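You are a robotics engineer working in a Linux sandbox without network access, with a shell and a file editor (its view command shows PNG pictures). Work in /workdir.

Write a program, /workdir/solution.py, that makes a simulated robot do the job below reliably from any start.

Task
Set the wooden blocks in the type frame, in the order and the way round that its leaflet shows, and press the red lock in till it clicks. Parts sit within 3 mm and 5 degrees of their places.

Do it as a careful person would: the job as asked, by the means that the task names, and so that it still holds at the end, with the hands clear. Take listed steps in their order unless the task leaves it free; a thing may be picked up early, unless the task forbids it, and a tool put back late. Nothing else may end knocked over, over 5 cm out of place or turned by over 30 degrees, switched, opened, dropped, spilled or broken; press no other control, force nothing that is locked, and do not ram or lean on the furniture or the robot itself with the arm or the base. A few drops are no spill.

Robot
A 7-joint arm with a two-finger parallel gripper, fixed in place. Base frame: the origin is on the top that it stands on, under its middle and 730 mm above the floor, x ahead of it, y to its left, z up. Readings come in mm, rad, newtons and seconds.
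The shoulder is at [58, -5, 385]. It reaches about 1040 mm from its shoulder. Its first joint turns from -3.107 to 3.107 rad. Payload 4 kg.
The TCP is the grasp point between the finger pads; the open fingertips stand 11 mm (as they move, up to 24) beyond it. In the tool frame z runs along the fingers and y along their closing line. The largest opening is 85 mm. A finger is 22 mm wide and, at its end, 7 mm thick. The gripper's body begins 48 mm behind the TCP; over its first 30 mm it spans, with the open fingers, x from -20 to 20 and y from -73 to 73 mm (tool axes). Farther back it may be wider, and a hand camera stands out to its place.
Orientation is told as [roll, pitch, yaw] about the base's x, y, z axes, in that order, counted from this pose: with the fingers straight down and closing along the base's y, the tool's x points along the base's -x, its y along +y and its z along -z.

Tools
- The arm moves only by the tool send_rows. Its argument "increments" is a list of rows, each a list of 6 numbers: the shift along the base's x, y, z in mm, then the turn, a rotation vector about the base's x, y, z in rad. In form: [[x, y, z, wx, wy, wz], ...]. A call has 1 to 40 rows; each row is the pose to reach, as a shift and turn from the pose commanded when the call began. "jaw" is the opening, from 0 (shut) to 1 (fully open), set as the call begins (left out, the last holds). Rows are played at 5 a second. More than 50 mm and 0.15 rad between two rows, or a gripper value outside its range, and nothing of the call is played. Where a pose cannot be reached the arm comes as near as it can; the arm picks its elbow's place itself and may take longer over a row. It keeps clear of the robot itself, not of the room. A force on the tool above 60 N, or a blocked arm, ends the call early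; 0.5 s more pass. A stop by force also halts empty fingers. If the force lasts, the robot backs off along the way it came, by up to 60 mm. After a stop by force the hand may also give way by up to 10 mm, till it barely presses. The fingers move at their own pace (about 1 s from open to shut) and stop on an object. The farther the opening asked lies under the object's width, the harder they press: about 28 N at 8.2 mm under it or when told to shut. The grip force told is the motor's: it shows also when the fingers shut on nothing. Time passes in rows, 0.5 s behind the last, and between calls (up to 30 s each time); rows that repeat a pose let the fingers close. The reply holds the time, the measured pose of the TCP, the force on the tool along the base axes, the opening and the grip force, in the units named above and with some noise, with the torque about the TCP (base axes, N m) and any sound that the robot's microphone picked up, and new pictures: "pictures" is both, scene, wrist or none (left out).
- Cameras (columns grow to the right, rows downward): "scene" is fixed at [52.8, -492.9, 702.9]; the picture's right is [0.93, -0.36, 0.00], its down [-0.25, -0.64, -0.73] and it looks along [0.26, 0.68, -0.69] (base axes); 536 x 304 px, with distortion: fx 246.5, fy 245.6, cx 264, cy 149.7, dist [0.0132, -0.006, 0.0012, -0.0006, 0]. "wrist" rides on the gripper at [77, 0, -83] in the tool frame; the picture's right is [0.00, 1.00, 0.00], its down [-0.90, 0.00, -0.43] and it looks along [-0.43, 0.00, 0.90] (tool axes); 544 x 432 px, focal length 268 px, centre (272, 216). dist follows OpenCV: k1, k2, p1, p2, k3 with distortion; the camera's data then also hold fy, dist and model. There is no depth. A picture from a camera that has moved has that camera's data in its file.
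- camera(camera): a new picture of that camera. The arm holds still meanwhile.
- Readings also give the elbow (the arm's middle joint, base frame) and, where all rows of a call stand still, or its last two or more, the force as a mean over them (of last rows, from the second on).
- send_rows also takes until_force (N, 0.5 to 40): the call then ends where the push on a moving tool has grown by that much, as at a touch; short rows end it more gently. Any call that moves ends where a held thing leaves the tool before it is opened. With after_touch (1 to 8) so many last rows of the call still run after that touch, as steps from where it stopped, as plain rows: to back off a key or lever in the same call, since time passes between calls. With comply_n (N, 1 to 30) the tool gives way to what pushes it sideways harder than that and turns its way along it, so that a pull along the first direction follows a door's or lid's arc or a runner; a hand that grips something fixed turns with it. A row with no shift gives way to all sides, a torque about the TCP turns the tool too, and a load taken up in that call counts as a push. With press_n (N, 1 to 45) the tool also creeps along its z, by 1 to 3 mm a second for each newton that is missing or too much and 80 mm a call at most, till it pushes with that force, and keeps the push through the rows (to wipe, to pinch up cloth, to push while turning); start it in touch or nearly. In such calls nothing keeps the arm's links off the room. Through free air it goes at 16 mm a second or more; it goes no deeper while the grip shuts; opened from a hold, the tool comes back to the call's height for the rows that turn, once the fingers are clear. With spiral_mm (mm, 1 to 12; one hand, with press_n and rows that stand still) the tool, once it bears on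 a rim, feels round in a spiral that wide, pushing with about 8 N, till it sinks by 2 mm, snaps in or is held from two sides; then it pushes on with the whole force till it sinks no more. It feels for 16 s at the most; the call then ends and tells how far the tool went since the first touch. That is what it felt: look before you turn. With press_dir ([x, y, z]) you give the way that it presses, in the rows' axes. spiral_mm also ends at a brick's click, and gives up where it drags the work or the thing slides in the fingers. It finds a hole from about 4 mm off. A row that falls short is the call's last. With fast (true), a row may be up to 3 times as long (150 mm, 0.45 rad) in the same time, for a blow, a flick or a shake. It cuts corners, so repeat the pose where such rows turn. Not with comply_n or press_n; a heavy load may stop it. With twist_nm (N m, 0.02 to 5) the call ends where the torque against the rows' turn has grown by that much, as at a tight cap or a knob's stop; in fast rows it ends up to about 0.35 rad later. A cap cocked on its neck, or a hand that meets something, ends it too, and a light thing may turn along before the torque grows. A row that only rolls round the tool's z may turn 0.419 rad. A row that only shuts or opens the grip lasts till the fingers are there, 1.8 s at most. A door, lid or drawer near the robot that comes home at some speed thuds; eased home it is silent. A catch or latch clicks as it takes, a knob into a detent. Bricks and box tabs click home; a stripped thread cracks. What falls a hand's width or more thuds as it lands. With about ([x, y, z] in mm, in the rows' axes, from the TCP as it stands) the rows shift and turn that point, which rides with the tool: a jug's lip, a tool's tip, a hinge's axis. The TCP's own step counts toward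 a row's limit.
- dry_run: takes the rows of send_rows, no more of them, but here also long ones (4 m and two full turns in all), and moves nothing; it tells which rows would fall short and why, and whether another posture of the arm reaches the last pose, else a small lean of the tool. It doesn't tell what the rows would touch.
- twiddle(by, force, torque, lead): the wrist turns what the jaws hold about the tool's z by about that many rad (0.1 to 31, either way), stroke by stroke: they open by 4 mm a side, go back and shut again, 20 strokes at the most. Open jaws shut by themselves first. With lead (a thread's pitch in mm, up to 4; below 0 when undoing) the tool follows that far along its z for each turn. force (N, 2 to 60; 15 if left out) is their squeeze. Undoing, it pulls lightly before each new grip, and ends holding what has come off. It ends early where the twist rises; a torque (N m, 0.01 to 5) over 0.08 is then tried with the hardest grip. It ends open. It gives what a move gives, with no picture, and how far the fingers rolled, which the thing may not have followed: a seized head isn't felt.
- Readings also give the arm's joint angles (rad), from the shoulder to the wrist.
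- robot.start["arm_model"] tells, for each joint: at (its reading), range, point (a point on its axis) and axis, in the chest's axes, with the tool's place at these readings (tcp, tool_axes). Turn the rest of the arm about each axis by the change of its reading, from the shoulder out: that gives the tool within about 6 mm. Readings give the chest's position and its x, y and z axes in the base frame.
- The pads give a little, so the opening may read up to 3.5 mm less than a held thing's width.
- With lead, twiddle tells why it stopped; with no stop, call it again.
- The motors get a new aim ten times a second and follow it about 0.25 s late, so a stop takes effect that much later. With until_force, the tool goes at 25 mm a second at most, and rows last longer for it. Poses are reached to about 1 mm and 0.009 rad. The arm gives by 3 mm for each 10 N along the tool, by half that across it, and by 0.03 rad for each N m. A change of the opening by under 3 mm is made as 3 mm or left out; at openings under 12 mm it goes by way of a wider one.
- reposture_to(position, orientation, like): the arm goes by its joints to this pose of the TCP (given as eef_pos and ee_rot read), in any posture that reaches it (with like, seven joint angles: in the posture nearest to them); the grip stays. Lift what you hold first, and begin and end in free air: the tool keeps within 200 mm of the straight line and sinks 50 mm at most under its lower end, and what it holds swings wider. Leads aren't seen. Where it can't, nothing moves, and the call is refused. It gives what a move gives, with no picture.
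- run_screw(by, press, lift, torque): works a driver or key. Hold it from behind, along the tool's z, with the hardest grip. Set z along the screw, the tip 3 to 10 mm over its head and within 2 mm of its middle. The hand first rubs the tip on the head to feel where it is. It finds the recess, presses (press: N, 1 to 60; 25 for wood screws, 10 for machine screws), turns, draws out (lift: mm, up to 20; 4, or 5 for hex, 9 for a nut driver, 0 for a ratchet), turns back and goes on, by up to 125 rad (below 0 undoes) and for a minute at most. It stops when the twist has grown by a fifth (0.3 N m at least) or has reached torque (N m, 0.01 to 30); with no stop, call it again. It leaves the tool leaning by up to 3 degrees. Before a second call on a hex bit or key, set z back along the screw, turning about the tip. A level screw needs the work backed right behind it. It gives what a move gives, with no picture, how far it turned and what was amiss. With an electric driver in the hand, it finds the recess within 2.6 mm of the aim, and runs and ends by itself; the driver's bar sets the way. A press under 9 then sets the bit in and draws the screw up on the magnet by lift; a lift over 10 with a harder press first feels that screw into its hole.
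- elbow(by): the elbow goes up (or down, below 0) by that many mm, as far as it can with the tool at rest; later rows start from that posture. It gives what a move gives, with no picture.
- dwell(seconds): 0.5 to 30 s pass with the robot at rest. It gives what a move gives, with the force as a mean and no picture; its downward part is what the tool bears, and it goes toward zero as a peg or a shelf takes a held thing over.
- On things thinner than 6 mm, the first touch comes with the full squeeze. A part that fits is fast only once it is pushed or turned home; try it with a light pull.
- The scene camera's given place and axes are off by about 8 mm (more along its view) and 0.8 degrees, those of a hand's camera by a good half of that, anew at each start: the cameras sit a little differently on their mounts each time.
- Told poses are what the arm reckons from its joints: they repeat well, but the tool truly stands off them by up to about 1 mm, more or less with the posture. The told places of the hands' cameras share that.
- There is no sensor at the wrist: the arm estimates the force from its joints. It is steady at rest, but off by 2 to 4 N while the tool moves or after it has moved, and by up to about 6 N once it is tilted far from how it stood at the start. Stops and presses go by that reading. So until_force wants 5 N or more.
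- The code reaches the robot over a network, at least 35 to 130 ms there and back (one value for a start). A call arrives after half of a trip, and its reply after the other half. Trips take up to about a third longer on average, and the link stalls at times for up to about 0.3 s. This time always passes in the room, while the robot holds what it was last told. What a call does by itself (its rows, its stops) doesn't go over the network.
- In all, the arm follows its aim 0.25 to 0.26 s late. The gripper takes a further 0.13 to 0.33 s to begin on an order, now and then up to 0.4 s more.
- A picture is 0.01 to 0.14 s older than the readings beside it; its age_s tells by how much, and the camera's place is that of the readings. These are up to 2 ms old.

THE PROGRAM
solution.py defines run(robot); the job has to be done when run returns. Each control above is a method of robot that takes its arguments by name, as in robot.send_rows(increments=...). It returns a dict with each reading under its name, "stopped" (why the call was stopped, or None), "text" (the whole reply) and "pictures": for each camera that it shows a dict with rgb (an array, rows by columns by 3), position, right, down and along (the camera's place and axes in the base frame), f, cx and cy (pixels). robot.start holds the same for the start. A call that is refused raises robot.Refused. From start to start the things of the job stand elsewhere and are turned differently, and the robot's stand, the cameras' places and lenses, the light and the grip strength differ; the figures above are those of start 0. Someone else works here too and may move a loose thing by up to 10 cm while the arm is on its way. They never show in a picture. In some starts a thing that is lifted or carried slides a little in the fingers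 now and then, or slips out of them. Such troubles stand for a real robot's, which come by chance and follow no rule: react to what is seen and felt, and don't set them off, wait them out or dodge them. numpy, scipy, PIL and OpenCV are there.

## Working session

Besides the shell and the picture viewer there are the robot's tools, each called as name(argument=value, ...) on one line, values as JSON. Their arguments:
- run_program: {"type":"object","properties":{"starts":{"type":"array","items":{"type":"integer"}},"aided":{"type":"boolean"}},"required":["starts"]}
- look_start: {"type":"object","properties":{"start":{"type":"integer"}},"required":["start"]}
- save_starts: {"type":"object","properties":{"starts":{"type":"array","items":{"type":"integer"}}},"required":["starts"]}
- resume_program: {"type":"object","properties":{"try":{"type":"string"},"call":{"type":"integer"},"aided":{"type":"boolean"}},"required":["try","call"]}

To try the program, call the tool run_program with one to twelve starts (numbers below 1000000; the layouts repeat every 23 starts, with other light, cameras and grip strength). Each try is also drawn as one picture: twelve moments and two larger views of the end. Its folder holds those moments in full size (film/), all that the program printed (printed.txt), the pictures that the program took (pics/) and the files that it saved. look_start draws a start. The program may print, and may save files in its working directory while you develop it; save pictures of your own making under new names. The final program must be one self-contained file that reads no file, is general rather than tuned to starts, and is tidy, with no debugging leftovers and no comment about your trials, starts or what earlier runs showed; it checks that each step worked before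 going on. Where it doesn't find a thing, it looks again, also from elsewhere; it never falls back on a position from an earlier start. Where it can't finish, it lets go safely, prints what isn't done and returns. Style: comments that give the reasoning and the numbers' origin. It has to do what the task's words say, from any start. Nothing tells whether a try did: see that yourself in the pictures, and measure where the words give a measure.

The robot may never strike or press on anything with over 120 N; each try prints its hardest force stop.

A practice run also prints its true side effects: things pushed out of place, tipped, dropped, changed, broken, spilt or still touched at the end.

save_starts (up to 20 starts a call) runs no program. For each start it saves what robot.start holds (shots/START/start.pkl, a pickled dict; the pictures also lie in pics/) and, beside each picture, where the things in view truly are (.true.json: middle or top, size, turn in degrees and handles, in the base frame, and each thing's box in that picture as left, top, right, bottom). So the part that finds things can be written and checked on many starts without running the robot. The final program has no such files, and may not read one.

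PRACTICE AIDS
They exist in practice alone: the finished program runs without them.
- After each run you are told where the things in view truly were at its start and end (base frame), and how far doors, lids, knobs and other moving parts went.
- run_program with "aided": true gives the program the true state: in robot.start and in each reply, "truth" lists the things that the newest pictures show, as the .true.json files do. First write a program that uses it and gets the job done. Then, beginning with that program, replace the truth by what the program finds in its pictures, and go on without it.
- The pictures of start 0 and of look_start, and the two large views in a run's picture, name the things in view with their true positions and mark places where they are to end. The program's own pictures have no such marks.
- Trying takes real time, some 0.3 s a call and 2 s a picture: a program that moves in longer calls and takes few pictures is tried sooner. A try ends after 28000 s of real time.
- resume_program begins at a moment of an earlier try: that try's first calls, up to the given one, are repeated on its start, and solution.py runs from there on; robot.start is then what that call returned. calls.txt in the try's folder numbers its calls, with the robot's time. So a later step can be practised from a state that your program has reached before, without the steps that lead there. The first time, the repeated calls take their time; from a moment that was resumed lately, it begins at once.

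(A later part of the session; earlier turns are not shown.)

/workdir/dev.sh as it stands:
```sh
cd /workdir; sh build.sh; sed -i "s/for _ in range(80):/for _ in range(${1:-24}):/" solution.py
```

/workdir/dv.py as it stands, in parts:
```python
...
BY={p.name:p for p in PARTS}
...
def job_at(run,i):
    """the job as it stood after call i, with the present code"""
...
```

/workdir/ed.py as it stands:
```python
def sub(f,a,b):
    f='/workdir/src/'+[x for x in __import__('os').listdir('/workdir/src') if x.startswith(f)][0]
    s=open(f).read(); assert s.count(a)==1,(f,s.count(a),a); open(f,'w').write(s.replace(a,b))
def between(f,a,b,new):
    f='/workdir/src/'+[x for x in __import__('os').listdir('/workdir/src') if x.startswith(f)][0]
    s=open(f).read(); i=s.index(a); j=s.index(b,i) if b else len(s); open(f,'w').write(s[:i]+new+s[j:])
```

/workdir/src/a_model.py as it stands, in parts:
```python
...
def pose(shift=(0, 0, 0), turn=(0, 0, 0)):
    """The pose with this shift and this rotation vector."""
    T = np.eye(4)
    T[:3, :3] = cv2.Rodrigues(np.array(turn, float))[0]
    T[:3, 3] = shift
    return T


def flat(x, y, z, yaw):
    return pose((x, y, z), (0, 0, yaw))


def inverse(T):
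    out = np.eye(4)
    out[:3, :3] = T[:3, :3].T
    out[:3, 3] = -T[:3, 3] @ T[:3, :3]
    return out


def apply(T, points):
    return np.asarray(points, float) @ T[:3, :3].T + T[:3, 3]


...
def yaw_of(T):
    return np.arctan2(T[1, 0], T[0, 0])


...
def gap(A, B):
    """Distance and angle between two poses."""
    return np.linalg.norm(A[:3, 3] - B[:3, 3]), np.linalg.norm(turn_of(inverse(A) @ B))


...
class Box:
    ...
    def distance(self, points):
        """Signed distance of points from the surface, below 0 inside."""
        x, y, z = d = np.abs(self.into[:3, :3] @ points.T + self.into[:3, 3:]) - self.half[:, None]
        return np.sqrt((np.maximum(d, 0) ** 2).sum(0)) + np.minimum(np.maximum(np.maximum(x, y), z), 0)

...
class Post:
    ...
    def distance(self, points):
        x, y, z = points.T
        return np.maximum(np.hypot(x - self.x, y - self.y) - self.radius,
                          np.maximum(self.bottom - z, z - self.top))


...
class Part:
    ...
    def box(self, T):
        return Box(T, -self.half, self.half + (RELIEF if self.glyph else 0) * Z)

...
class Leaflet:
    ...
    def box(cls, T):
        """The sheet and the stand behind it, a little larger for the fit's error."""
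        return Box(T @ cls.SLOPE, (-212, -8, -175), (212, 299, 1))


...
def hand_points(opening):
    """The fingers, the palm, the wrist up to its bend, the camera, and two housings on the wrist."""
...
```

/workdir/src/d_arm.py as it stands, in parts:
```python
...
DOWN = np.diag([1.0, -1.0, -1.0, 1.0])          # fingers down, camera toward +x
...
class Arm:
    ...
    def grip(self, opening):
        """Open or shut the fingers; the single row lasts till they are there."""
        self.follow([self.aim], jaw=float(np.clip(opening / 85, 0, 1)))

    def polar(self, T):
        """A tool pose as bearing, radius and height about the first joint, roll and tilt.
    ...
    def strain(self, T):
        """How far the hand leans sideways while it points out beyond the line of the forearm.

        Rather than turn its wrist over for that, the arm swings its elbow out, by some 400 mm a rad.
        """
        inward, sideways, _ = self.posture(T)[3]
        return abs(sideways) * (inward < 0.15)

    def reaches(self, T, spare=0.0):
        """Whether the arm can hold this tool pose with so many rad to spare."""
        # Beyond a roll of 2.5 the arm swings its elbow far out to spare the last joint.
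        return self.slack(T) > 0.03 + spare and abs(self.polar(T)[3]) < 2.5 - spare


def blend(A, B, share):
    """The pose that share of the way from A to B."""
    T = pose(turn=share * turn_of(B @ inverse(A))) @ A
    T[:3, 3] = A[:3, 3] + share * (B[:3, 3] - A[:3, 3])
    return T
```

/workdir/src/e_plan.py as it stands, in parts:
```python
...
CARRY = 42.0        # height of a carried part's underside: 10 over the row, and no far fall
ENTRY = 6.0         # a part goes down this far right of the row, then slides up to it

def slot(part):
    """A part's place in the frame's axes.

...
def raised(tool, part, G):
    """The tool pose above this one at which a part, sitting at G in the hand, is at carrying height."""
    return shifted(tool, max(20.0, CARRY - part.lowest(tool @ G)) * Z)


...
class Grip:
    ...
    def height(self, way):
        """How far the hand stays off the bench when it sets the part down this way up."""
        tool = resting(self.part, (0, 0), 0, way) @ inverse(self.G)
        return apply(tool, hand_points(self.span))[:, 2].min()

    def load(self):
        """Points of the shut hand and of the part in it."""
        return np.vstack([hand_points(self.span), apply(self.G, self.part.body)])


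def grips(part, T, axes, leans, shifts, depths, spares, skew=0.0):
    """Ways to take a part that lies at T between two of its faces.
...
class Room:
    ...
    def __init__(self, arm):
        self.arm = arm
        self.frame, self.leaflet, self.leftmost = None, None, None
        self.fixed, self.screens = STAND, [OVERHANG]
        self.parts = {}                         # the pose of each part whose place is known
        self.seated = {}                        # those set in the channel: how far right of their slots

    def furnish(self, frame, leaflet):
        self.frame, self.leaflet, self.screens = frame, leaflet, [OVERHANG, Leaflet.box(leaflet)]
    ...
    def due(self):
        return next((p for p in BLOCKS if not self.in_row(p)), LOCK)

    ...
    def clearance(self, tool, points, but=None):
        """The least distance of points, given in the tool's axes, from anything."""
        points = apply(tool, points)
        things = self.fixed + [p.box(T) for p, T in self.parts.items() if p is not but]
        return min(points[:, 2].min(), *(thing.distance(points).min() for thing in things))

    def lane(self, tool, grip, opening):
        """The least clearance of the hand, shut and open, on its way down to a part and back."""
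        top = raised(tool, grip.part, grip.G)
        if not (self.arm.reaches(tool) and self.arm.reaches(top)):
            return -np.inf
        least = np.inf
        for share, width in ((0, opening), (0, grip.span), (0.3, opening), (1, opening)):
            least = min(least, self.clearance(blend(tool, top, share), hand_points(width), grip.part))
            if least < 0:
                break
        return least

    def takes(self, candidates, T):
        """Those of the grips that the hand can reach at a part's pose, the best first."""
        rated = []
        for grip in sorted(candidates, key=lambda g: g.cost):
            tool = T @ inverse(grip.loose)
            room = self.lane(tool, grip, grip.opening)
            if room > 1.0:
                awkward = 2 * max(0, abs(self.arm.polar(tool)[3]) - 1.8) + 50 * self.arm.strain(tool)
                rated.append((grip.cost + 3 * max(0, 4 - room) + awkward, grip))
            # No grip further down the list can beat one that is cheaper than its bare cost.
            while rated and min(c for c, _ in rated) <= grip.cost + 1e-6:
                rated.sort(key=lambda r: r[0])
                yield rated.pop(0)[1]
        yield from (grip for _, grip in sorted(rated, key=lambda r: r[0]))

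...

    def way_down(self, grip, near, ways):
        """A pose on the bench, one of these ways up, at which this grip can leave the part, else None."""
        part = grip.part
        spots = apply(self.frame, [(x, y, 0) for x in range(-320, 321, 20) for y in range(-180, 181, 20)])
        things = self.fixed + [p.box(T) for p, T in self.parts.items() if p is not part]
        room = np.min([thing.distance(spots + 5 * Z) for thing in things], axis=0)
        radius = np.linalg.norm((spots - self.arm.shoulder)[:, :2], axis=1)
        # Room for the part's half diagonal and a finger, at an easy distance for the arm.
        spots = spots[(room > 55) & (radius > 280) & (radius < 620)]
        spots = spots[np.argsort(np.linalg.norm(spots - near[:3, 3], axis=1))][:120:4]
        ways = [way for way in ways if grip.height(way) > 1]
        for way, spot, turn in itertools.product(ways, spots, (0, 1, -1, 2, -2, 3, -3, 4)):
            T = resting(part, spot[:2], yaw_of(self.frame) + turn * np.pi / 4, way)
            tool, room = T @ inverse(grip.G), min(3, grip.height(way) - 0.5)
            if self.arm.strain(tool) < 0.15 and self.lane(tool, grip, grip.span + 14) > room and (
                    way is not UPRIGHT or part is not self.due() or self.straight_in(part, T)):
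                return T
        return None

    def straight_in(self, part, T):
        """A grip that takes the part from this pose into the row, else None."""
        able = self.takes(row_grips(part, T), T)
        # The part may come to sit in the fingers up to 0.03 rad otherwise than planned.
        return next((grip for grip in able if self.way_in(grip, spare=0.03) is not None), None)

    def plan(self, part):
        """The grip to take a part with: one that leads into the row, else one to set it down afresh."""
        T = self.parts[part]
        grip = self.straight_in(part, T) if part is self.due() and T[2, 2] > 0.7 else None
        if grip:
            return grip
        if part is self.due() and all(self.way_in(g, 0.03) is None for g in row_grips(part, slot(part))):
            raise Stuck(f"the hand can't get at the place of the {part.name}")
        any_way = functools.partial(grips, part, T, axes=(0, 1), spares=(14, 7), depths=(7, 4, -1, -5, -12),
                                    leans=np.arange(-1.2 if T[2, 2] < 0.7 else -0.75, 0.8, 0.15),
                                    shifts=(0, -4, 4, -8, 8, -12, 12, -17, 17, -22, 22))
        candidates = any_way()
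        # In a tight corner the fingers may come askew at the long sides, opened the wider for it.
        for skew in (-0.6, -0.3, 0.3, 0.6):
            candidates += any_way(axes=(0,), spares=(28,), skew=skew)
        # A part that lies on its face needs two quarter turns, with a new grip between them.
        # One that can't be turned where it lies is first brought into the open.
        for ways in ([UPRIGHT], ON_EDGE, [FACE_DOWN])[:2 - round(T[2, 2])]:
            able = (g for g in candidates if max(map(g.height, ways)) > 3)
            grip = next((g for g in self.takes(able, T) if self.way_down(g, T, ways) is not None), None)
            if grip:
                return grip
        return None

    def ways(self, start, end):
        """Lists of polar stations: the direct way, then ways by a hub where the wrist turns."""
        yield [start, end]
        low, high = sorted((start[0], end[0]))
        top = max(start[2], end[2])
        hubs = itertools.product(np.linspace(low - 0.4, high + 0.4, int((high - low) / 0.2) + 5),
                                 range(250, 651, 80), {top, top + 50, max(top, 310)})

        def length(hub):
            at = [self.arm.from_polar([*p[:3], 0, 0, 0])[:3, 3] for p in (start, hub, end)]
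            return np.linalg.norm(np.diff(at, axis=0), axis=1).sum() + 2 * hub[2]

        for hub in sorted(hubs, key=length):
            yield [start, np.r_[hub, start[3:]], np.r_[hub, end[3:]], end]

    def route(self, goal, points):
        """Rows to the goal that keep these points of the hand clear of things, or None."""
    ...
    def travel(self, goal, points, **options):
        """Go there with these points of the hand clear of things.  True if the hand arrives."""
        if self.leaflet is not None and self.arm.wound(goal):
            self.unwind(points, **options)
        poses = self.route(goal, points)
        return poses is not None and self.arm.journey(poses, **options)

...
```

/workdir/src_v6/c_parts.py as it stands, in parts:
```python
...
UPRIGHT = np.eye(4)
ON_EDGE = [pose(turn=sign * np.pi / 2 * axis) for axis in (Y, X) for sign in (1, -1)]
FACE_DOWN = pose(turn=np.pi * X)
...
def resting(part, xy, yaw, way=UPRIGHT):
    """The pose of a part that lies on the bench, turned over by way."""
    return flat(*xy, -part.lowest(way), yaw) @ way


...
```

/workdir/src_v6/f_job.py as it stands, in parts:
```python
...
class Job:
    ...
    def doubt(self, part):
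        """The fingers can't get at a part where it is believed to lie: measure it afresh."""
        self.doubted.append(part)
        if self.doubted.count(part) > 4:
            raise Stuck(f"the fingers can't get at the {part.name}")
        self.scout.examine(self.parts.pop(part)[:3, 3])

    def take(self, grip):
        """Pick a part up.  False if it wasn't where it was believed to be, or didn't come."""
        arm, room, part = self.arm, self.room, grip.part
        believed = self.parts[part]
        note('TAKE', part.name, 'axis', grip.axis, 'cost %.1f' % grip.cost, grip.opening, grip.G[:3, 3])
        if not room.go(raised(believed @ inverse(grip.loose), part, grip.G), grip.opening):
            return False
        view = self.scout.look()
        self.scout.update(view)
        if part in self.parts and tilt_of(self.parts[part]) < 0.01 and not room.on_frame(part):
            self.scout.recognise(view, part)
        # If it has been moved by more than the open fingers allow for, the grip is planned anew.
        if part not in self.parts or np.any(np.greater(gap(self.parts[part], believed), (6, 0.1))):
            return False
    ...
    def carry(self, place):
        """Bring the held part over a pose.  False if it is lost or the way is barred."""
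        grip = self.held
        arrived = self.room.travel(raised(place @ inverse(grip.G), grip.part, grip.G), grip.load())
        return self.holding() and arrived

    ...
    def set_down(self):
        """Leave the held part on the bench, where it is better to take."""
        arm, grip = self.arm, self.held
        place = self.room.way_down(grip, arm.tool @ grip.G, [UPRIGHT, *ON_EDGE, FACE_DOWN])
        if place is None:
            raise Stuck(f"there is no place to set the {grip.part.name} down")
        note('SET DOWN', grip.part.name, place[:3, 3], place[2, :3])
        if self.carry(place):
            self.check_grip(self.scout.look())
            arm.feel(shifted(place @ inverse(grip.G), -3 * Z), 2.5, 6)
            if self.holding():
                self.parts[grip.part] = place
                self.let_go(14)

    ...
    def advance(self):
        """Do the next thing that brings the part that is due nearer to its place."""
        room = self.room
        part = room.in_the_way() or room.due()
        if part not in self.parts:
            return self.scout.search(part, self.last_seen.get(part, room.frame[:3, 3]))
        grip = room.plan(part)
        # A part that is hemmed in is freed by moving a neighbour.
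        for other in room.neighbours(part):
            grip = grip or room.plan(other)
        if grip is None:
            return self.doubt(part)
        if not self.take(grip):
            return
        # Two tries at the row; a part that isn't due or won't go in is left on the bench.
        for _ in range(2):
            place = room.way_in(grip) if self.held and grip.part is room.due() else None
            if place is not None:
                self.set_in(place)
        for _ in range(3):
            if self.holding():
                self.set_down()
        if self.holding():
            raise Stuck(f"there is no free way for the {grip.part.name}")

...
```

View /workdir/runs/035_start111/pics/000_scene.png

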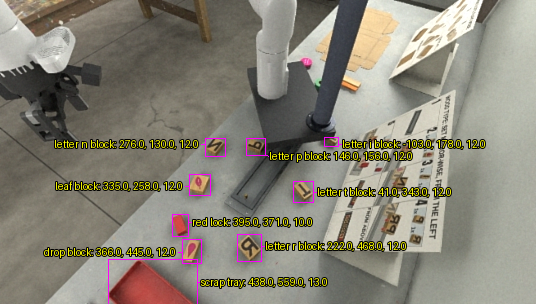

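View /workdir/runs/034_start88/film.png

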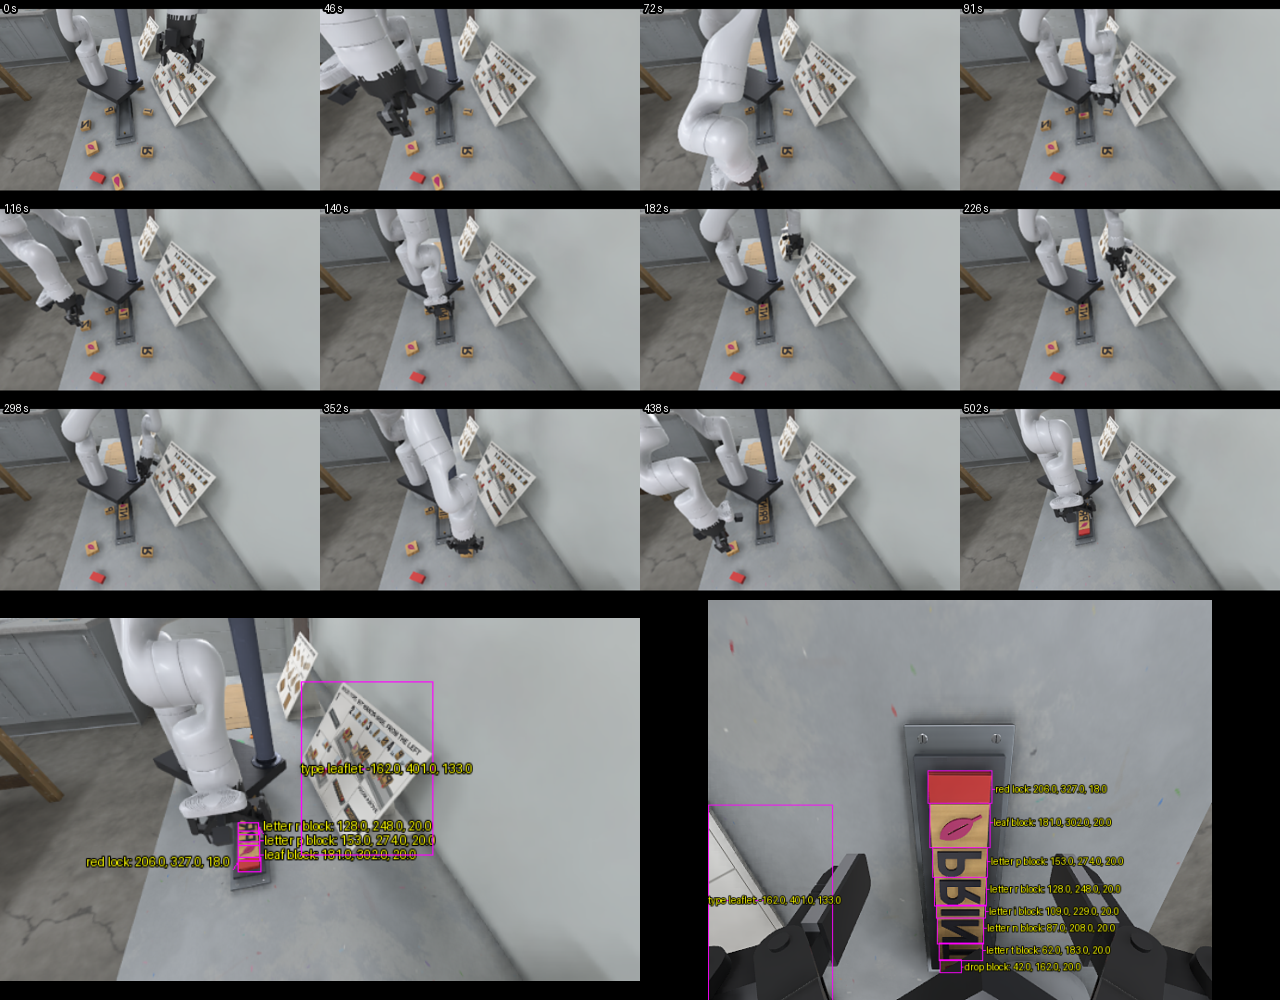

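```bash
cd /workdir; export OMP_NUM_THREADS=1; cat > t53.py <<'E'
from dv import *
j=job_at('034_start65',148); room=j.room; arm=j.arm
part=BY['I']; T=room.parts[part]=flat(-102.6,178.2,10.5,np.radians(41))
print(room.leaflet[:3,3],np.degrees(yaw_of(room.leaflet)),len(room.fixed))
def clr(tool,g):
    top=raised(tool,part,g.G)
    best=(1e9,)
    for share,width in ((0,g.opening),(0,g.span),(.3,g.opening),(1,g.opening)):
        H=hand_points(width); P=apply(blend(tool,top,share),H)
        best=min(best,(P[:,2].min(),-1,share,()))
        for k in (0,1,3,4,10):
            d=room.fixed[k].distance(P); best=min(best,(d.min(),k,share,tuple(H[d.argmin()].round().tolist())))
    return best
rng=np.random.default_rng(0); R=[]
t=time.time()
while time.time()-t<200:
    if R and rng.random()<0.7:
        R.sort(key=lambda r:-r[0][0]); R=R[:400]
        ax,sg,p=R[int(rng.integers(min(len(R),60)))][1]; p=p+rng.normal(size=4)*(0.05,2,2,0.05)
    else:
        ax=int(rng.integers(2)); p=np.array([rng.uniform(-1,1),rng.uniform(-22,22),rng.uniform(-8,8),rng.uniform(-.7,.7)]); sg=int(rng.integers(2))
    p[3]=np.clip(p[3],-.7,.7) if ax==0 else np.clip(p[3],-.3,.3)
    spare=int(np.ceil((2*part.half[ax]*np.cos(p[3])+22*abs(np.sin(p[3]))*0-2*part.half[ax])+0))
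    G=grips(part,T,(ax,),[p[0]],[p[1]],[p[2]],[28 if ax==0 else 22],p[3])
    if len(G)<2: continue
    g=G[sg]; tool=T@inverse(g.loose)
    if not arm.reaches(tool) or not arm.reaches(raised(tool,part,g.G)): continue
    own=part.box(T).distance(apply(tool,hand_points(g.opening))).min()
    if own<1: continue
    R.append((clr(tool,g),(ax,sg,p),own,arm.polar(tool),arm.strain(tool),g.cost))
R.sort(key=lambda r:-r[0][0])
for r in R[:60:4]: print('%.1f'%r[0][0],r[0][1:],r[1],'own %.1f'%r[2],r[3],'%.2f %.0f'%r[4:])
E
timeout 500 python3 t53.py
```

```text
[-86.57 342.88   0.  ] 52.12004586013173 17
0.7 (-1, 0, ()) (1, 1, array([ -0.76, -17.44,  10.03,   0.3 ])) own 5.8 [  2.41 244.76  23.56  -1.99  -0.69   0.31] 0.00 56
0.6 (0, 1, (11.0, 40.0, 11.0)) (1, 1, array([ -0.77, -17.34,  10.05,   0.3 ])) own 5.7 [  2.41 244.81  23.46  -1.99  -0.7    0.31] 0.00 57
0.6 (0, 1, (11.0, 44.0, 6.0)) (1, 1, array([ -0.77, -16.96,  10.06,   0.3 ])) own 5.7 [  2.4  244.77  23.46  -1.99  -0.7    0.31] 0.00 56
0.6 (0, 1, (11.0, 44.0, 6.0)) (1, 1, array([ -0.74, -17.1 ,   9.96,   0.3 ])) own 5.7 [  2.4  244.76  23.71  -1.99  -0.68   0.3 ] 0.00 56
0.6 (0, 1, (11.0, 44.0, 6.0)) (1, 1, array([ -0.75, -17.03,   9.95,   0.3 ])) own 5.7 [  2.4  244.77  23.7   -1.99  -0.68   0.3 ] 0.00 56
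0.5 (0, 1, (11.0, 40.0, 11.0)) (1, 1, array([ -0.76, -17.01,   9.94,   0.3 ])) own 5.7 [  2.4  244.75  23.61  -1.99  -0.7    0.31] 0.00 56
0.5 (0, 1, (11.0, 40.0, 11.0)) (1, 1, array([ -0.78, -17.  ,  10.11,   0.3 ])) own 5.7 [  2.4  244.83  23.3   -1.99  -0.72   0.32] 0.00 57
0.5 (0, 1, (11.0, 44.0, 6.0)) (1, 1, array([ -0.75, -16.94,   9.87,   0.3 ])) own 5.7 [  2.4  244.77  23.75  -1.99  -0.69   0.3 ] 0.00 56
0.5 (-1, 0, ()) (1, 1, array([ -0.75, -17.41,  10.17,   0.3 ])) own 5.7 [  2.41 244.73  23.49  -1.99  -0.68   0.3 ] 0.00 57
0.5 (0, 1, (11.0, 44.0, 6.0)) (1, 1, array([ -0.75, -16.85,   9.84,   0.3 ])) own 5.7 [  2.4  244.77  23.76  -1.99  -0.69   0.31] 0.00 56
0.5 (0, 1, (11.0, 40.0, 11.0)) (1, 1, array([ -0.74, -16.83,   9.67,   0.3 ])) own 5.8 [  2.4  244.85  24.05  -1.99  -0.67   0.3 ] 0.00 56
0.5 (0, 1, (11.0, 44.0, 6.0)) (1, 1, array([ -0.75, -17.1 ,  10.07,   0.3 ])) own 5.7 [  2.4  244.71  23.57  -1.99  -0.69   0.3 ] 0.00 56
0.5 (-1, 0, ()) (1, 1, array([ -0.8 , -17.41,  10.2 ,   0.3 ])) own 5.7 [  2.41 244.94  23.09  -1.99  -0.73   0.33] 0.00 57
0.5 (0, 1, (11.0, 44.0, 6.0)) (1, 1, array([ -0.74, -17.2 ,  10.14,   0.3 ])) own 5.6 [  2.4  244.7   23.53  -1.99  -0.68   0.3 ] 0.00 56
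0.5 (-1, 0, ()) (1, 1, array([ -0.77, -17.36,  10.21,   0.3 ])) own 5.7 [  2.41 244.84  23.26  -1.99  -0.71   0.32] 0.00 57
```

```bash
cd /workdir; export OMP_NUM_THREADS=1; sed -e 's/ax=int(rng.integers(2));/ax=0;/' -e 's/<200/<100/' t53.py > t54.py; timeout 500 python3 t54.py; sed -n '/TAKE I axis 0/,/TAKE R/p' runs/034_start88/notes.txt | cut -c1-220
```

```text
[-86.57 342.88   0.  ] 52.12004586013173 17
2.5 (3, 0, (-56.0, 0.0, -82.0)) (0, 0, array([ 0.29, 19.3 , -3.3 , -0.66])) own 1.1 [  2.32 263.59  40.23   0.63  -0.17   0.23] 0.00 85
2.3 (10, 0, (102.0, 14.0, -102.0)) (0, 0, array([ 0.28, 19.47, -1.71, -0.67])) own 1.3 [  2.32 264.17  38.61   0.64  -0.17   0.23] 0.00 82
2.2 (3, 0, (-56.0, -22.0, -82.0)) (0, 0, array([ 0.28, 20.65, -1.91, -0.67])) own 1.1 [  2.32 265.04  38.8    0.64  -0.17   0.22] 0.00 85
2.2 (3, 0, (-56.0, 0.0, -82.0)) (0, 0, array([ 0.28, 19.27, -1.88, -0.66])) own 1.3 [  2.32 263.78  38.79   0.63  -0.17   0.23] 0.00 82
2.2 (3, 0, (-56.0, -22.0, -82.0)) (0, 0, array([ 0.28, 20.49, -3.04, -0.66])) own 1.1 [  2.32 264.59  39.93   0.63  -0.16   0.22] 0.00 85
2.1 (3, 0, (-56.0, -22.0, -82.0)) (0, 0, array([ 0.27, 20.35, -1.45, -0.66])) own 1.5 [  2.32 264.82  38.32   0.63  -0.16   0.22] 0.00 81
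2.1 (3, 0, (-56.0, -22.0, -82.0)) (0, 0, array([ 0.26, 22.12, -2.61, -0.64])) own 1.7 [  2.32 266.34  39.42   0.61  -0.15   0.21] 0.00 84
2.1 (3, 0, (-56.0, -22.0, -82.0)) (0, 0, array([ 0.27, 20.73, -2.28, -0.66])) own 1.3 [  2.32 265.    39.15   0.63  -0.16   0.22] 0.00 84
2.1 (3, 0, (-56.0, 0.0, -82.0)) (0, 0, array([ 0.26, 21.95, -2.73, -0.64])) own 1.7 [  2.32 265.95  39.56   0.61  -0.15   0.22] 0.00 83
2.1 (3, 0, (-56.0, 0.0, -82.0)) (0, 0, array([ 0.3 , 17.39, -1.68, -0.67])) own 1.0 [  2.32 262.05  38.64   0.64  -0.18   0.24] 0.00 80
2.0 (3, 0, (-56.0, 0.0, -82.0)) (0, 0, array([ 0.28, 19.54, -0.76, -0.66])) own 1.3 [  2.32 264.05  37.65   0.63  -0.16   0.23] 0.00 80
2.0 (10, 0, (102.0, 14.0, -102.0)) (0, 0, array([ 0.26, 21.57, -1.39, -0.65])) own 1.7 [  2.32 265.87  38.22   0.62  -0.15   0.22] 0.00 81
2.0 (3, 0, (-56.0, 0.0, -82.0)) (0, 0, array([ 0.28, 19.86, -2.36, -0.65])) own 1.5 [  2.32 264.23  39.24   0.62  -0.16   0.23] 0.00 82
2.0 (10, 0, (102.0, 14.0, -102.0)) (0, 0, array([ 0.28, 20.16, -2.58, -0.64])) own 1.6 [  2.32 264.41  39.47   0.61  -0.16   0.23] 0.00 82
2.0 (10, 0, (102.0, 14.0, -102.0)) (0, 0, array([ 0.28, 19.55, -2.61, -0.65])) own 1.5 [  2.32 263.88  39.52   0.62  -0.16   0.23] 0.00 82
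TAKE I axis 0 cost 70.8 47 [-12.16  -0.    32.51]
   #122 t=283 12 {'jaw': 0.55} [-121.6, 268.2, 123.2] F [0.7, 0.6, -0.1] w 46.9 
   #123 elbow t=285 [-121.6, 268.4, 123.4] [5.8, 259.9, 711.0] ['out of reach, approached as far as the arm can: row 1']
   #124 t=287 11 {'jaw': 0.55} [-117.5, 192.3, 79.6] F [0.9, 2.3, -0.8] w 46.9 
   #125 camera
frame 0.55 [0. 0. 0.] [0. 0. 0.]
fit I ['0.99'] [-102.37  178.09   10.5 ] 40.54 0.0 
recognise [('I', 0.83)]
   #126 t=289 1  [-117.7, 191.6, 63.4] F [0.6, -0.3, -0.1] w 46.9 
   #127 t=291 9 {'until_force': 8} [-117.5, 192.8, 37.5] F [2.0, 0.6, -0.3] w 46.9 
   #128 t=293 1 {'jaw': 0.11} [-117.0, 191.9, 38.0] F [1.5, 1.4, 0.1] w 18.7 
   #129 t=294 4  [-117.3, 191.7, 80.0] F [0.1, -0.4, -1.7] w 18.7 
SET DOWN I [-60.24 257.47  10.5 ] [0. 0. 1.]
   #130 elbow t=298 [-117.6, 191.8, 79.8] [-126.0, 236.0, 679.9] ['out of reach, approached as far as the arm can: row 1']
   #131 t=301 11  [-244.8, 127.9, 159.8] F [2.2, 2.1, -1.2] w 18.7 
   #132 t=304 11  [-171.5, 246.9, 138.6] F [1.5, 0.5, 0.5] w 18.7 
   #133 t=307 11  [-45.9, 271.8, 80.3] F [1.0, 0.7, 0.1] w 18.7 
   #134 camera
in hand 0.86 [-3.05 -3.05  0.01] [-0.01  0.02  0.01]
   #135 t=311 19 {'until_force': 6} [-41.9, 275.9, 37.7] F [0.0, 0.0, 2.2] w 18.7 ["stopped in row 19: the force on the tool changed by as much as was asked; the commanded pose now lies on the row's line, as far al"]
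   #136 t=313 1 {'jaw': 0.39} [-42.6, 275.1, 37.8] F [0.0, -0.3, 1.6] w 32.6 
   #137 t=314 2  [-43.0, 275.4, 80.3] F [-0.4, 1.9, 0.6] w 32.6 
TAKE I axis 1 cost 15.6 64 [-7.77  0.   24.64]
   #138 t=316 7 {'jaw': 0.75} [-56.4, 269.9, 77.6] F [2.9, 0.6, -1.2] w 63.9 
   #139 t=318 6 {'jaw': 0.75} [-68.0, 265.7, 76.3] F [1.3, 1.3, 0.3] w 63.9 
   #140 camera
frame 0.89 [ 0.   -1.17 -0.  ] [-0.   -0.   -3.22]
fit I ['1.00'] [-59.53 257.98  10.5 ] -45.16 0.0 
recognise [('I', 0.86)]
   #141 t=319 1  [-67.0, 265.4, 59.4] F [1.4, 0.8, -1.5] w 63.9 
   #142 t=322 9 {'until_force': 8} [-67.7, 265.2, 33.7] F [1.2, 0.4, 0.5] w 63.9 
   #143 t=323 1 {'jaw': 0.47} [-67.6, 265.3, 33.8] F [0.9, 1.4, 0.8] w 50.0 
   #144 t=324 4  [-67.3, 265.0, 75.6] F [0.8, -0.7, 0.7] w 50.0 
   #145 t=326 7  [55.7, 300.5, 75.7] F [-1.4, 0.6, -1.5] w 50.0 
   #146 t=328 6  [167.2, 286.8, 75.1] F [-1.0, 1.0, 1.2] w 50.0 
   #147 camera
in hand 0.99 [-0.38 -0.46  0.  ] [ 0.01 -0.05 -0.03]
frame 0.67 [ 0.1   0.06 -0.  ] [-0.   -0.    3.25]
   #148 t=330 6 {'until_force': 8} [167.2, 287.2, 55.5] F [1.9, -0.2, 1.4] w 50.0 
   #149 t=331 1  [167.3, 287.3, 55.3] F [1.9, -0.1, 0.4] w 50.0 
   #150 t=334 11 {'until_force': 6} [167.2, 287.6, 41.8] F [1.5, -0.6, 2.6] w 50.0 ["stopped in row 11: the force on the tool changed by as much as was asked; the commanded pose now lies on the row's line, as far al"]
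down 0 [35.62  0.23  0.03]
   #151 t=339 24 {'until_force': 8} [142.7, 262.4, 42.3] F [1.0, 2.6, -0.5] w 50.0 
slid [ 0.47 -0.13  0.53]
   #152 t=340 1 {'jaw': 0.68} [142.6, 262.4, 42.3] F [1.1, 2.2, -0.2] w 58.1 
   #153 t=341 2  [142.2, 261.9, 76.4] F [1.4, 0.4, -0.7] w 58.1 
   #154 camera
frame 0.79 [ 0.01  0.42 -0.  ] [-0.   -0.    2.42]
fit drop ['0.96'] [ 67.44 187.85  18.5 ] 44.77 0.0 [ 0.6   0.51 -0.  ]
fit T ['0.91'] [ 88.13 208.44  18.5 ] 45.24 0.0 [ 0.65  0.46 -0.  ]
fit N ['0.97'] [113.31 233.73  18.5 ] 45.51 0.0 [ 0.68  0.56 -0.  ]
fit I ['1.00'] [134.83 254.9   18.5 ] 45.63 0.0 [ 1.22  0.34 -0.  ]
TAKE R axis 1 cost 0.3 64 [ 0.    0.   22.37]
```

```bash
cd /workdir; export OMP_NUM_THREADS=1; cp -r src src_v7; python3 - <<'E'
from ed import *
sub('e','''        for skew in (-0.6, -0.3, 0.3, 0.6):
            candidates += any_way(axes=(0,), spares=(28,), skew=skew)''','''        for skew in (-0.66, -0.33, 0.33, 0.66):
            candidates += any_way(axes=(0,), spares=(30,), skew=skew)''')
E
cat > t55.py <<'E'
from dv import *
j=job_at('034_start65',148); room=j.room; arm=j.arm
part=BY['I']; L0=flat(-86,342.3,0,np.radians(52)); aim0=arm.aim.copy(); j0=arm.joints
rng=np.random.default_rng(int(sys.argv[1]))
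def show(P,pts): return None if P is None else (len(P),[(*p[:3,3].astype(int).tolist(),int(room.clearance(p,pts))) for p in P[::4]])
for k in range(int(sys.argv[2])):
    d=np.array([rng.normal()*8,rng.normal()*1.5,rng.normal()*.008]) if k else np.zeros(3)
    room.furnish(room.frame,L0@flat(d[0],d[1],0,d[2])); arm.aim=aim0; arm.joints=j0
    T=room.parts[part]=flat(-102.6+rng.normal()*.5,178.2+rng.normal()*.5,10.5,np.radians(41+rng.normal()*.5))
    t=time.time(); g=room.plan(part); print('--',d,'plan %.0fs'%(time.time()-t))
    if g is None: continue
    tool=T@inverse(g.loose); top=raised(tool,part,g.G); pts=hand_points(g.opening)
    print('lane %.1f'%room.lane(tool,g,g.opening),'skew %.2f'%gap(g.G,g.loose)[1],'lean %.2f'%np.arccos(-tool[2,2]),g.G[:3,3],'self %.1f'%part.box(T).distance(apply(tool,pts)).min(),arm.polar(top))
    t=time.time(); print(' in',show(room.route(top,pts),pts),'%.0fs'%(time.time()-t))
    del room.parts[part]; arm.aim=top; arm.joints=np.zeros(7)
    place=room.way_down(g,top@g.G,[UPRIGHT]); print(' place',place[:3,3],np.degrees(yaw_of(place)),arm.polar(place@inverse(g.G)))
    t=time.time(); print(' out',show(room.route(raised(place@inverse(g.G),part,g.G),g.load()),g.load()),'%.0fs'%(time.time()-t))
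E
timeout 550 python3 t55.py 0 8
```

```text
-- [0. 0. 0.] plan 8s
lane 1.7 skew 0.66 lean 0.30 [-12.16   0.    32.51] self 2.2 [  2.32 261.6   79.97   0.63  -0.18   0.24]
 in (30, [(-105, 350, 166, 22), (-111, 327, 154, 21), (-116, 305, 142, 22), (-120, 282, 130, 21), (-122, 260, 118, 30), (-122, 238, 106, 16), (-121, 217, 94, 10), (-118, 196, 82, 2)]) 0s
 place [-60.67 257.17  10.5 ] -44.99761158278687 [  1.94 292.    37.97  -1.16   0.27   0.12]
 out None 3s
-- [ 0.84 -0.8   0.  ] plan 5s
-- [-10.12  -0.93   0.  ] plan 5s
-- [-5.86 -0.82 -0.  ] plan 6s
-- [10.93 -1.    0.  ] plan 8s
-- [-7.37 -0.69  0.  ] plan 8s
-- [4.33 0.32 0.  ] plan 9s
lane 1.3 skew 0.66 lean 0.30 [-12.16   0.    32.51] self 2.2 [  2.32 261.87  79.97   0.63  -0.18   0.24]
 in (30, [(-105, 350, 166, 23), (-111, 327, 154, 21), (-116, 305, 142, 22), (-120, 282, 130, 21), (-122, 260, 118, 30), (-122, 238, 106, 16), (-121, 217, 94, 10), (-119, 196, 82, 3)]) 0s
 place [-60.67 257.17  10.5 ] -44.99761158278687 [  1.94 292.    37.97  -1.16   0.27   0.12]
 out None 3s
-- [11.95 -1.89  0.01] plan 5s
```

```bash
cd /workdir; export OMP_NUM_THREADS=1; python3 - <<'E'
from ed import *
between('e','''    def way_down(self, grip, near, ways):''','''    def straight_in(''','''    def spots(self, part, near):
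        """Free spots on the bench for a part; first those near a pose that let the hand turn."""
        spots = apply(self.frame, [(x, y, 0) for x in range(-320, 321, 20) for y in range(-180, 181, 20)])
        things = self.fixed + [p.box(T) for p, T in self.parts.items() if p is not part]
        low, high = (np.min([thing.distance(spots + z * Z) for thing in things], axis=0) for z in (5, 150))
        radius = np.linalg.norm((spots - self.arm.shoulder)[:, :2], axis=1)
        # The hand's camera, 150 above the bench, swings round at 110.
        cost = np.linalg.norm(spots - near[:3, 3], axis=1) + 5 * np.maximum(0, 110 - high)
        # Room for the part's half diagonal and a finger, at an easy distance for the arm.
        free = (low > 55) & (radius > 280) & (radius < 620)
        return spots[free][np.argsort(cost[free])][:120:4]

    def ways_down(self, grip, near, ways):
        """Poses on the bench, one of these ways up, at which this grip can leave its part."""
        part, turns = grip.part, np.pi / 4 * np.array([0, 1, -1, 2, -2, 3, -3, 4])
        ways = [way for way in ways if grip.height(way) > 1]
        for way, spot, turn in itertools.product(ways, self.spots(part, near), turns):
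            T = resting(part, spot[:2], yaw_of(self.frame) + turn, way)
            tool, room = T @ inverse(grip.G), min(3, grip.height(way) - 0.5)
            if self.arm.strain(tool) < 0.15 and self.lane(tool, grip, grip.span + 14) > room and (
                    way is not UPRIGHT or part is not self.due() or self.straight_in(part, T)):
                yield T

''')
sub('e','''            grip = next((g for g in self.takes(able, T) if self.way_down(g, T, ways) is not None), None)
            if grip:
                return grip
        return None''','''            for grip in self.takes(able, T):
                if next(self.ways_down(grip, T, ways), None) is not None:
                    return grip
        return None''')
sub('e','''            if least < 0:
                break''','''            if least < self.tightest:
                break''')
sub('e','''            if room > 1.0:
                awkward = 2 * max(0, abs(self.arm.polar(tool)[3]) - 1.8) + 50 * self.arm.strain(tool)
                rated.append((grip.cost + 3 * max(0, 4 - room) + awkward, grip))''','''            if room > self.tightest:
                awkward = 2 * max(0, abs(self.arm.polar(tool)[3]) - 1.8) + 50 * self.arm.strain(tool)
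                rated.append((grip.cost + np.interp(room, (-3, 1, 4), (90, 9, 0)) + awkward, grip))''')
sub('e','''        self.seated = {}                        # those set in the channel: how far right of their slots
''','''        self.seated = {}                        # those set in the channel: how far right of their slots
        self.tightest = 1.0                     # the least clearance at which a part is taken
''')
sub('f','''        place = self.room.way_down(grip, arm.tool @ grip.G, [UPRIGHT, *ON_EDGE, FACE_DOWN])
        if place is None:''','''        places = self.room.ways_down(grip, arm.tool @ grip.G, [UPRIGHT, *ON_EDGE, FACE_DOWN])
        place = next((T for T in itertools.islice(places, 20)
                      if self.room.route(grip.above(T), grip.load())), None)
        if place is None:''')
sub('f','''        arrived = self.room.travel(raised(place @ inverse(grip.G), grip.part, grip.G), grip.load())''','''        arrived = self.room.travel(grip.above(place), grip.load())''')
sub('e','''    def load(self):''','''    def above(self, place):
        """The tool pose that holds the part at carrying height over a pose."""
        return raised(place @ inverse(self.G), self.part, self.G)

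    def load(self):''')
E
grep -n "lane(" src/*.py; sed -i 's/place=room.way_down(g,top@g.G,\[UPRIGHT\])/place=next(room.ways_down(g,top@g.G,[UPRIGHT]))/; s/^part=BY/room.tightest=-2.5; part=BY/' t55.py;  timeout 550 python3 t55.py 0 8
```

```text
src/e_plan.py:187:    def lane(self, tool, grip, opening):
src/e_plan.py:204:            room = self.lane(tool, grip, grip.opening)
src/e_plan.py:219:                 and self.lane(shifted(T, back), grip, grip.span + 8) > 0.4]
src/e_plan.py:241:            if self.arm.strain(tool) < 0.15 and self.lane(tool, grip, grip.span + 14) > room and (
src/f_job.py:339:        if room.lane(tool, grip, grip.opening) < 0.5:
-- [0. 0. 0.] plan 5s
lane 1.7 skew 0.66 lean 0.30 [-12.16   0.    32.51] self 2.2 [  2.32 261.6   79.97   0.63  -0.18   0.24]
 in (30, [(-105, 350, 166, 22), (-111, 327, 154, 21), (-116, 305, 142, 22), (-120, 282, 130, 21), (-122, 260, 118, 30), (-122, 238, 106, 16), (-121, 217, 94, 10), (-118, 196, 82, 2)]) 0s
 place [-202.08  115.74   10.5 ] 90.00238841721313 [  2.75 306.13  37.97   0.39  -0.11   0.28]
 out (5, [(-140, 181, 79, 3), (-223, 115, 79, 9)]) 0s
-- [ 0.84 -0.8   0.  ] plan 7s
lane 0.2 skew 0.66 lean 0.30 [-12.16   0.    32.51] self 2.2 [  2.32 261.62  79.97   0.63  -0.18   0.24]
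 in (30, [(-105, 350, 166, 22), (-111, 327, 154, 20), (-116, 305, 142, 21), (-119, 283, 130, 20), (-121, 260, 118, 29), (-121, 239, 106, 15), (-120, 218, 94, 10), (-118, 197, 82, 2)]) 0s
 place [-202.08  115.74   10.5 ] 90.00238841721313 [  2.75 306.13  37.97   0.39  -0.11   0.28]
 out (5, [(-139, 182, 79, 3), (-223, 115, 79, 9)]) 0s
-- [-10.12  -0.93   0.  ] plan 9s
lane -0.6 skew 0.66 lean 0.30 [-12.16   0.    32.51] self 2.2 [  2.32 262.44  79.97   0.61  -0.17   0.25]
 in (30, [(-105, 350, 166, 22), (-111, 327, 154, 20), (-117, 305, 142, 21), (-120, 282, 130, 20), (-122, 260, 118, 28), (-123, 238, 106, 15), (-122, 217, 94, 10), (-119, 196, 82, 3)]) 0s
 place [-18.24 327.88  10.5 ] 0.002388417213130169 [  1.79 357.79  37.97  -0.22   0.07   0.29]
 out None 3s
-- [-5.86 -0.82 -0.  ] plan 9s
lane 0.9 skew 0.66 lean 0.30 [-12.16  -0.    32.51] self 2.2 [  2.32 261.95  79.97   0.63  -0.18   0.24]
 in (30, [(-105, 350, 166, 22), (-111, 327, 154, 20), (-116, 305, 142, 22), (-120, 283, 130, 21), (-121, 260, 118, 29), (-122, 239, 106, 15), (-121, 218, 94, 10), (-118, 197, 82, 2)]) 0s
 place [-18.24 327.88  10.5 ] 0.002388417213130169 [  1.79 357.79  37.97  -0.22   0.07   0.29]
 out None 4s
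-- [10.93 -1.    0.  ] plan 5s
lane 0.1 skew 0.66 lean 0.30 [-12.16  -0.    32.51] self 2.2 [  2.32 261.45  79.97   0.62  -0.18   0.24]
 in (30, [(-105, 350, 166, 22), (-111, 327, 154, 20), (-116, 305, 142, 21), (-119, 282, 130, 20), (-121, 260, 118, 29), (-122, 239, 106, 15), (-120, 217, 94, 9), (-118, 197, 82, 2)]) 0s
 place [-202.08  115.74   10.5 ] 90.00238841721313 [  2.75 306.13  37.97   0.39  -0.11   0.28]
 out (5, [(-140, 181, 79, 3), (-223, 115, 79, 9)]) 0s
-- [-7.37 -0.69  0.  ] plan 4s
lane 0.2 skew 0.66 lean 0.30 [-12.16   0.    32.51] self 2.2 [  2.32 261.98  79.97   0.62  -0.18   0.24]
 in (30, [(-105, 350, 166, 22), (-111, 327, 154, 20), (-116, 305, 142, 21), (-120, 282, 130, 20), (-122, 260, 118, 29), (-122, 238, 106, 15), (-121, 217, 94, 10), (-119, 196, 82, 3)]) 0s
 place [-18.24 327.88  10.5 ] 0.002388417213130169 [  1.79 357.79  37.97  -0.22   0.07   0.29]
 out None 3s
-- [4.33 0.32 0.  ] plan 6s
lane 1.3 skew 0.66 lean 0.30 [-12.16   0.    32.51] self 2.2 [  2.32 261.87  79.97   0.63  -0.18   0.24]
 in (30, [(-105, 350, 166, 23), (-111, 327, 154, 21), (-116, 305, 142, 22), (-120, 282, 130, 21), (-122, 260, 118, 30), (-122, 238, 106, 16), (-121, 217, 94, 10), (-119, 196, 82, 3)]) 0s
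 place [-202.08  115.74   10.5 ] 90.00238841721313 [  2.75 306.13  37.97   0.39  -0.11   0.28]
 out (5, [(-140, 181, 79, 3), (-223, 115, 79, 9)]) 0s
-- [11.95 -1.89  0.01] plan 6s
lane -2.0 skew 0.66 lean 0.30 [-12.16   0.    32.51] self 2.2 [  2.32 261.53  79.97   0.63  -0.18   0.24]
 in (30, [(-105, 350, 166, 21), (-111, 327, 154, 19), (-116, 305, 142, 20), (-119, 282, 130, 19), (-121, 260, 118, 27), (-121, 239, 106, 14), (-120, 217, 94, 10), (-118, 197, 82, 2)]) 0s
 place [-202.08  115.74   10.5 ] 90.00238841721313 [  2.75 306.13  37.97   0.39  -0.11   0.28]
 out (5, [(-139, 181, 79, 3), (-223, 115, 79, 9)]) 0s
```

```bash
cd /workdir; export OMP_NUM_THREADS=1; python3 - <<'E'
from ed import *
sub('e','''            if least < self.tightest:
                break''','''            if least < min(0, self.tightest):
                break''')
sub('e','''        radius = np.linalg.norm((spots - self.arm.shoulder)[:, :2], axis=1)
''','''        bearing, radius = np.array([self.arm.polar(pose(spot) @ DOWN)[:2] for spot in spots]).T
''')
sub('e','''        # Room for the part's half diagonal and a finger, at an easy distance for the arm.
        free = (low > 55) & (radius > 280) & (radius < 620)''','''        # Room for the part's half diagonal and a finger, within easy reach and short of the mast.
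        free = (low > 55) & (radius > 280) & (radius < 620) & (np.abs(bearing) < 2)''')
sub('e','''{top, top + 50, max(top, 310)})''','''{top, top + 50, top + 100, max(top, 310)})''')
E
timeout 550 python3 t55.py 0 8 | grep -v "^ in"
```

```text
-- [0. 0. 0.] plan 5s
lane 1.7 skew 0.66 lean 0.30 [-12.16   0.    32.51] self 2.2 [  2.32 261.6   79.97   0.63  -0.18   0.24]
 place [-18.24 327.88  10.5 ] 0.002388417213130169 [  1.79 357.79  37.97  -0.22   0.07   0.29]
 out (26, [(-136, 182, 79, 2), (-162, 194, 117, 6), (-123, 265, 191, 26), (-110, 282, 209, 37), (-110, 282, 209, 42), (-40, 330, 152, 50), (1, 352, 94, 52)]) 1s
-- [ 0.84 -0.8   0.  ] plan 4s
lane 0.2 skew 0.66 lean 0.30 [-12.16   0.    32.51] self 2.2 [  2.32 261.62  79.97   0.63  -0.18   0.24]
 place [-18.24 327.88  10.5 ] 0.002388417213130169 [  1.79 357.79  37.97  -0.22   0.07   0.29]
 out (26, [(-136, 182, 79, 2), (-161, 194, 117, 5), (-123, 266, 191, 25), (-109, 282, 209, 36), (-109, 282, 209, 42), (-40, 331, 152, 50), (1, 352, 94, 51)]) 1s
-- [-10.12  -0.93   0.  ] plan 6s
lane -0.6 skew 0.66 lean 0.30 [-12.16   0.    32.51] self 2.2 [  2.32 262.44  79.97   0.61  -0.17   0.25]
 place [-18.24 327.88  10.5 ] 0.002388417213130169 [  1.79 357.79  37.97  -0.22   0.07   0.29]
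 out (27, [(-137, 182, 79, 2), (-174, 184, 123, 7), (-165, 240, 209, 20), (-165, 240, 209, 20), (-149, 258, 198, 17), (-72, 318, 154, 28), (21, 355, 109, 71)]) 1s
-- [-5.86 -0.82 -0.  ] plan 8s
lane 0.9 skew 0.66 lean 0.30 [-12.16  -0.    32.51] self 2.2 [  2.32 261.95  79.97   0.63  -0.18   0.24]
 place [-18.24 327.88  10.5 ] 0.002388417213130169 [  1.79 357.79  37.97  -0.22   0.07   0.29]
 out (26, [(-136, 182, 79, 2), (-162, 194, 117, 6), (-123, 265, 191, 26), (-110, 282, 209, 36), (-110, 282, 209, 42), (-40, 330, 152, 49), (1, 352, 94, 51)]) 2s
-- [10.93 -1.    0.  ] plan 10s
lane 0.1 skew 0.66 lean 0.30 [-12.16  -0.    32.51] self 2.2 [  2.32 261.45  79.97   0.62  -0.18   0.24]
 place [-18.24 327.88  10.5 ] 0.002388417213130169 [  1.79 357.79  37.97  -0.22   0.07   0.29]
 out (26, [(-136, 182, 79, 2), (-162, 194, 117, 5), (-123, 265, 191, 25), (-110, 282, 209, 36), (-110, 282, 209, 41), (-40, 330, 152, 50), (1, 352, 94, 51)]) 2s
-- [-7.37 -0.69  0.  ] plan 6s
lane 0.2 skew 0.66 lean 0.30 [-12.16   0.    32.51] self 2.2 [  2.32 261.98  79.97   0.62  -0.18   0.24]
 place [-18.24 327.88  10.5 ] 0.002388417213130169 [  1.79 357.79  37.97  -0.22   0.07   0.29]
 out (26, [(-137, 182, 79, 2), (-162, 194, 117, 5), (-123, 265, 191, 25), (-110, 282, 209, 36), (-110, 282, 209, 42), (-40, 330, 152, 50), (1, 352, 94, 51)]) 1s
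-- [4.33 0.32 0.  ] plan 4s
lane 1.3 skew 0.66 lean 0.30 [-12.16   0.    32.51] self 2.2 [  2.32 261.87  79.97   0.63  -0.18   0.24]
 place [-18.24 327.88  10.5 ] 0.002388417213130169 [  1.79 357.79  37.97  -0.22   0.07   0.29]
 out (26, [(-137, 182, 79, 2), (-162, 194, 117, 6), (-123, 265, 191, 26), (-110, 282, 209, 37), (-110, 282, 209, 42), (-40, 330, 152, 51), (1, 352, 94, 52)]) 1s
-- [11.95 -1.89  0.01] plan 4s
lane -2.0 skew 0.66 lean 0.30 [-12.16   0.    32.51] self 2.2 [  2.32 261.53  79.97   0.63  -0.18   0.24]
 place [-18.24 327.88  10.5 ] 0.002388417213130169 [  1.79 357.79  37.97  -0.22   0.07   0.29]
 out (26, [(-136, 182, 79, 2), (-162, 194, 117, 2), (-123, 265, 191, 24), (-110, 282, 209, 34), (-110, 282, 209, 41), (-40, 330, 152, 50), (1, 352, 94, 51)]) 1s
```

```bash
cd /workdir; export OMP_NUM_THREADS=1; python3 - <<'E'
from ed import *
sub('e','''            if least < min(0, self.tightest):
                break''','''            if least < TIGHTEST:
                break''')
sub('e','''        self.tightest = 1.0                     # the least clearance at which a part is taken
''','')
sub('e','''ENTRY = 6.0         # a part goes down this far right of the row, then slides up to it
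''','''ENTRY = 6.0         # a part goes down this far right of the row, then slides up to it
TIGHTEST = -2.5     # the least clearance ever accepted; it lies within the stand's 3 mm to spare

''')
sub('e','''    def takes(self, candidates, T):''','''    def takes(self, candidates, T, clearance=1.0):''')
sub('e','''            if room > self.tightest:''','''            if room > clearance:''')
sub('e','''np.interp(room, (-3, 1, 4), (90, 9, 0))''','''np.interp(room, (TIGHTEST, 1, 4), (90, 9, 0))''')
sub('e','''    def plan(self, part):''','''    def plan(self, part, clearance=1.0):''')
sub('e','''            for grip in self.takes(able, T):''','''            for grip in self.takes(able, T, clearance):''')
sub('f','''        if grip is None:
            return self.doubt(part)
        if not self.take(grip):''','''        # Once its place has been measured afresh, the margins may be spent on it.
        if grip is None and part in self.doubted:
            grip = room.plan(part, TIGHTEST)
        if grip is None:
            return self.doubt(part)
        if not self.take(grip):''')
sub('f','''        believed = self.parts[part]
''','''        believed = self.parts[part]
        planned = room.lane(believed @ inverse(grip.loose), grip, grip.opening)
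''')
sub('f','''        if room.lane(tool, grip, grip.opening) < 0.5:''','''        if room.lane(tool, grip, grip.opening) < min(0.5, planned - 1):''')
sub('f',''' 'cost %.1f' % grip.cost,''',''' 'cost %.1f' % grip.cost, 'room %.1f' % planned,''')
E
grep -n "way_down" src/*.py shim.py; sh dev.sh; cat t52.py; cat t44.py
```

```text
from dv import *
def shape(sel):
    class S:
        @staticmethod
        def edges(eye):
            p,w,b=Leaflet.edges(eye); q=apply(inverse(Leaflet.SLOPE),p); m=sel(q); return p[m],w[m],b[m]
    return S
for run in sys.argv[1:]:
    L=LOG(run); j=job_at(run,len(L)-1); vs=views_of(L,j.arm.mount)[:12]
    for v in vs: v.screens=[OVERHANG]
    T0=find_leaflet(vs[:3],j.room.frame)[1]; A=T0@Leaflet.SLOPE; out=[]
    for name,sel,ax in (('foot',lambda q:q[:,1]<1,1),('top',lambda q:q[:,1]>296,1),('L',lambda q:q[:,0]<-209.9,0),('R',lambda q:q[:,0]>209.9,0)):
        sp=np.array([.01,.01,.01,1e-4,1e-4,1e-4]); sp[ax]=15
        best=max((fit_pose(vs,shape(sel),shifted(T0,A[:3,ax]*d),sp,axes=A) for d in range(-16,17,4)),key=lambda f:f[1])
        out.append('%s %.1f (%.2f)'%(name,(best[0][:3,3]-T0[:3,3])@A[:3,ax],best[1]))
    print(run,*out,flush=True)
from dv import *
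import os
for run in sorted(os.listdir('runs')):
    if not os.path.exists(f'runs/{run}/states.pkl') or not any(run.startswith(a) for a in sys.argv[1:]): continue
    L=LOG(run); SS=pickle.load(open(f'runs/{run}/states.pkl','rb'))
    ks=[k for k in sorted(SS) if SS[k]['leaflet'] is not None]
    if not ks: continue
    S=SS[ks[0]]; allv=views_of(L[:ks[0]+1],S['mount']); frame=S['frame']
    if not allv: continue
    vs=allv[-6:] if '034_start65' in run else allv[-3:]
    s,T=find_leaflet(vs,frame); U,sup=fit_pose(vs,Leaflet,T,on_bench(3,0.01))
    print(run,int(run.split('start')[1])%23,'%.2f'%s,T[:2,3].round(1),'%.1f'%np.degrees(yaw_of(T)),'| fit %.2f'%sup,(inverse(T)@U)[:2,3],'%.1f'%np.degrees(yaw_of(U)),flush=True)
```

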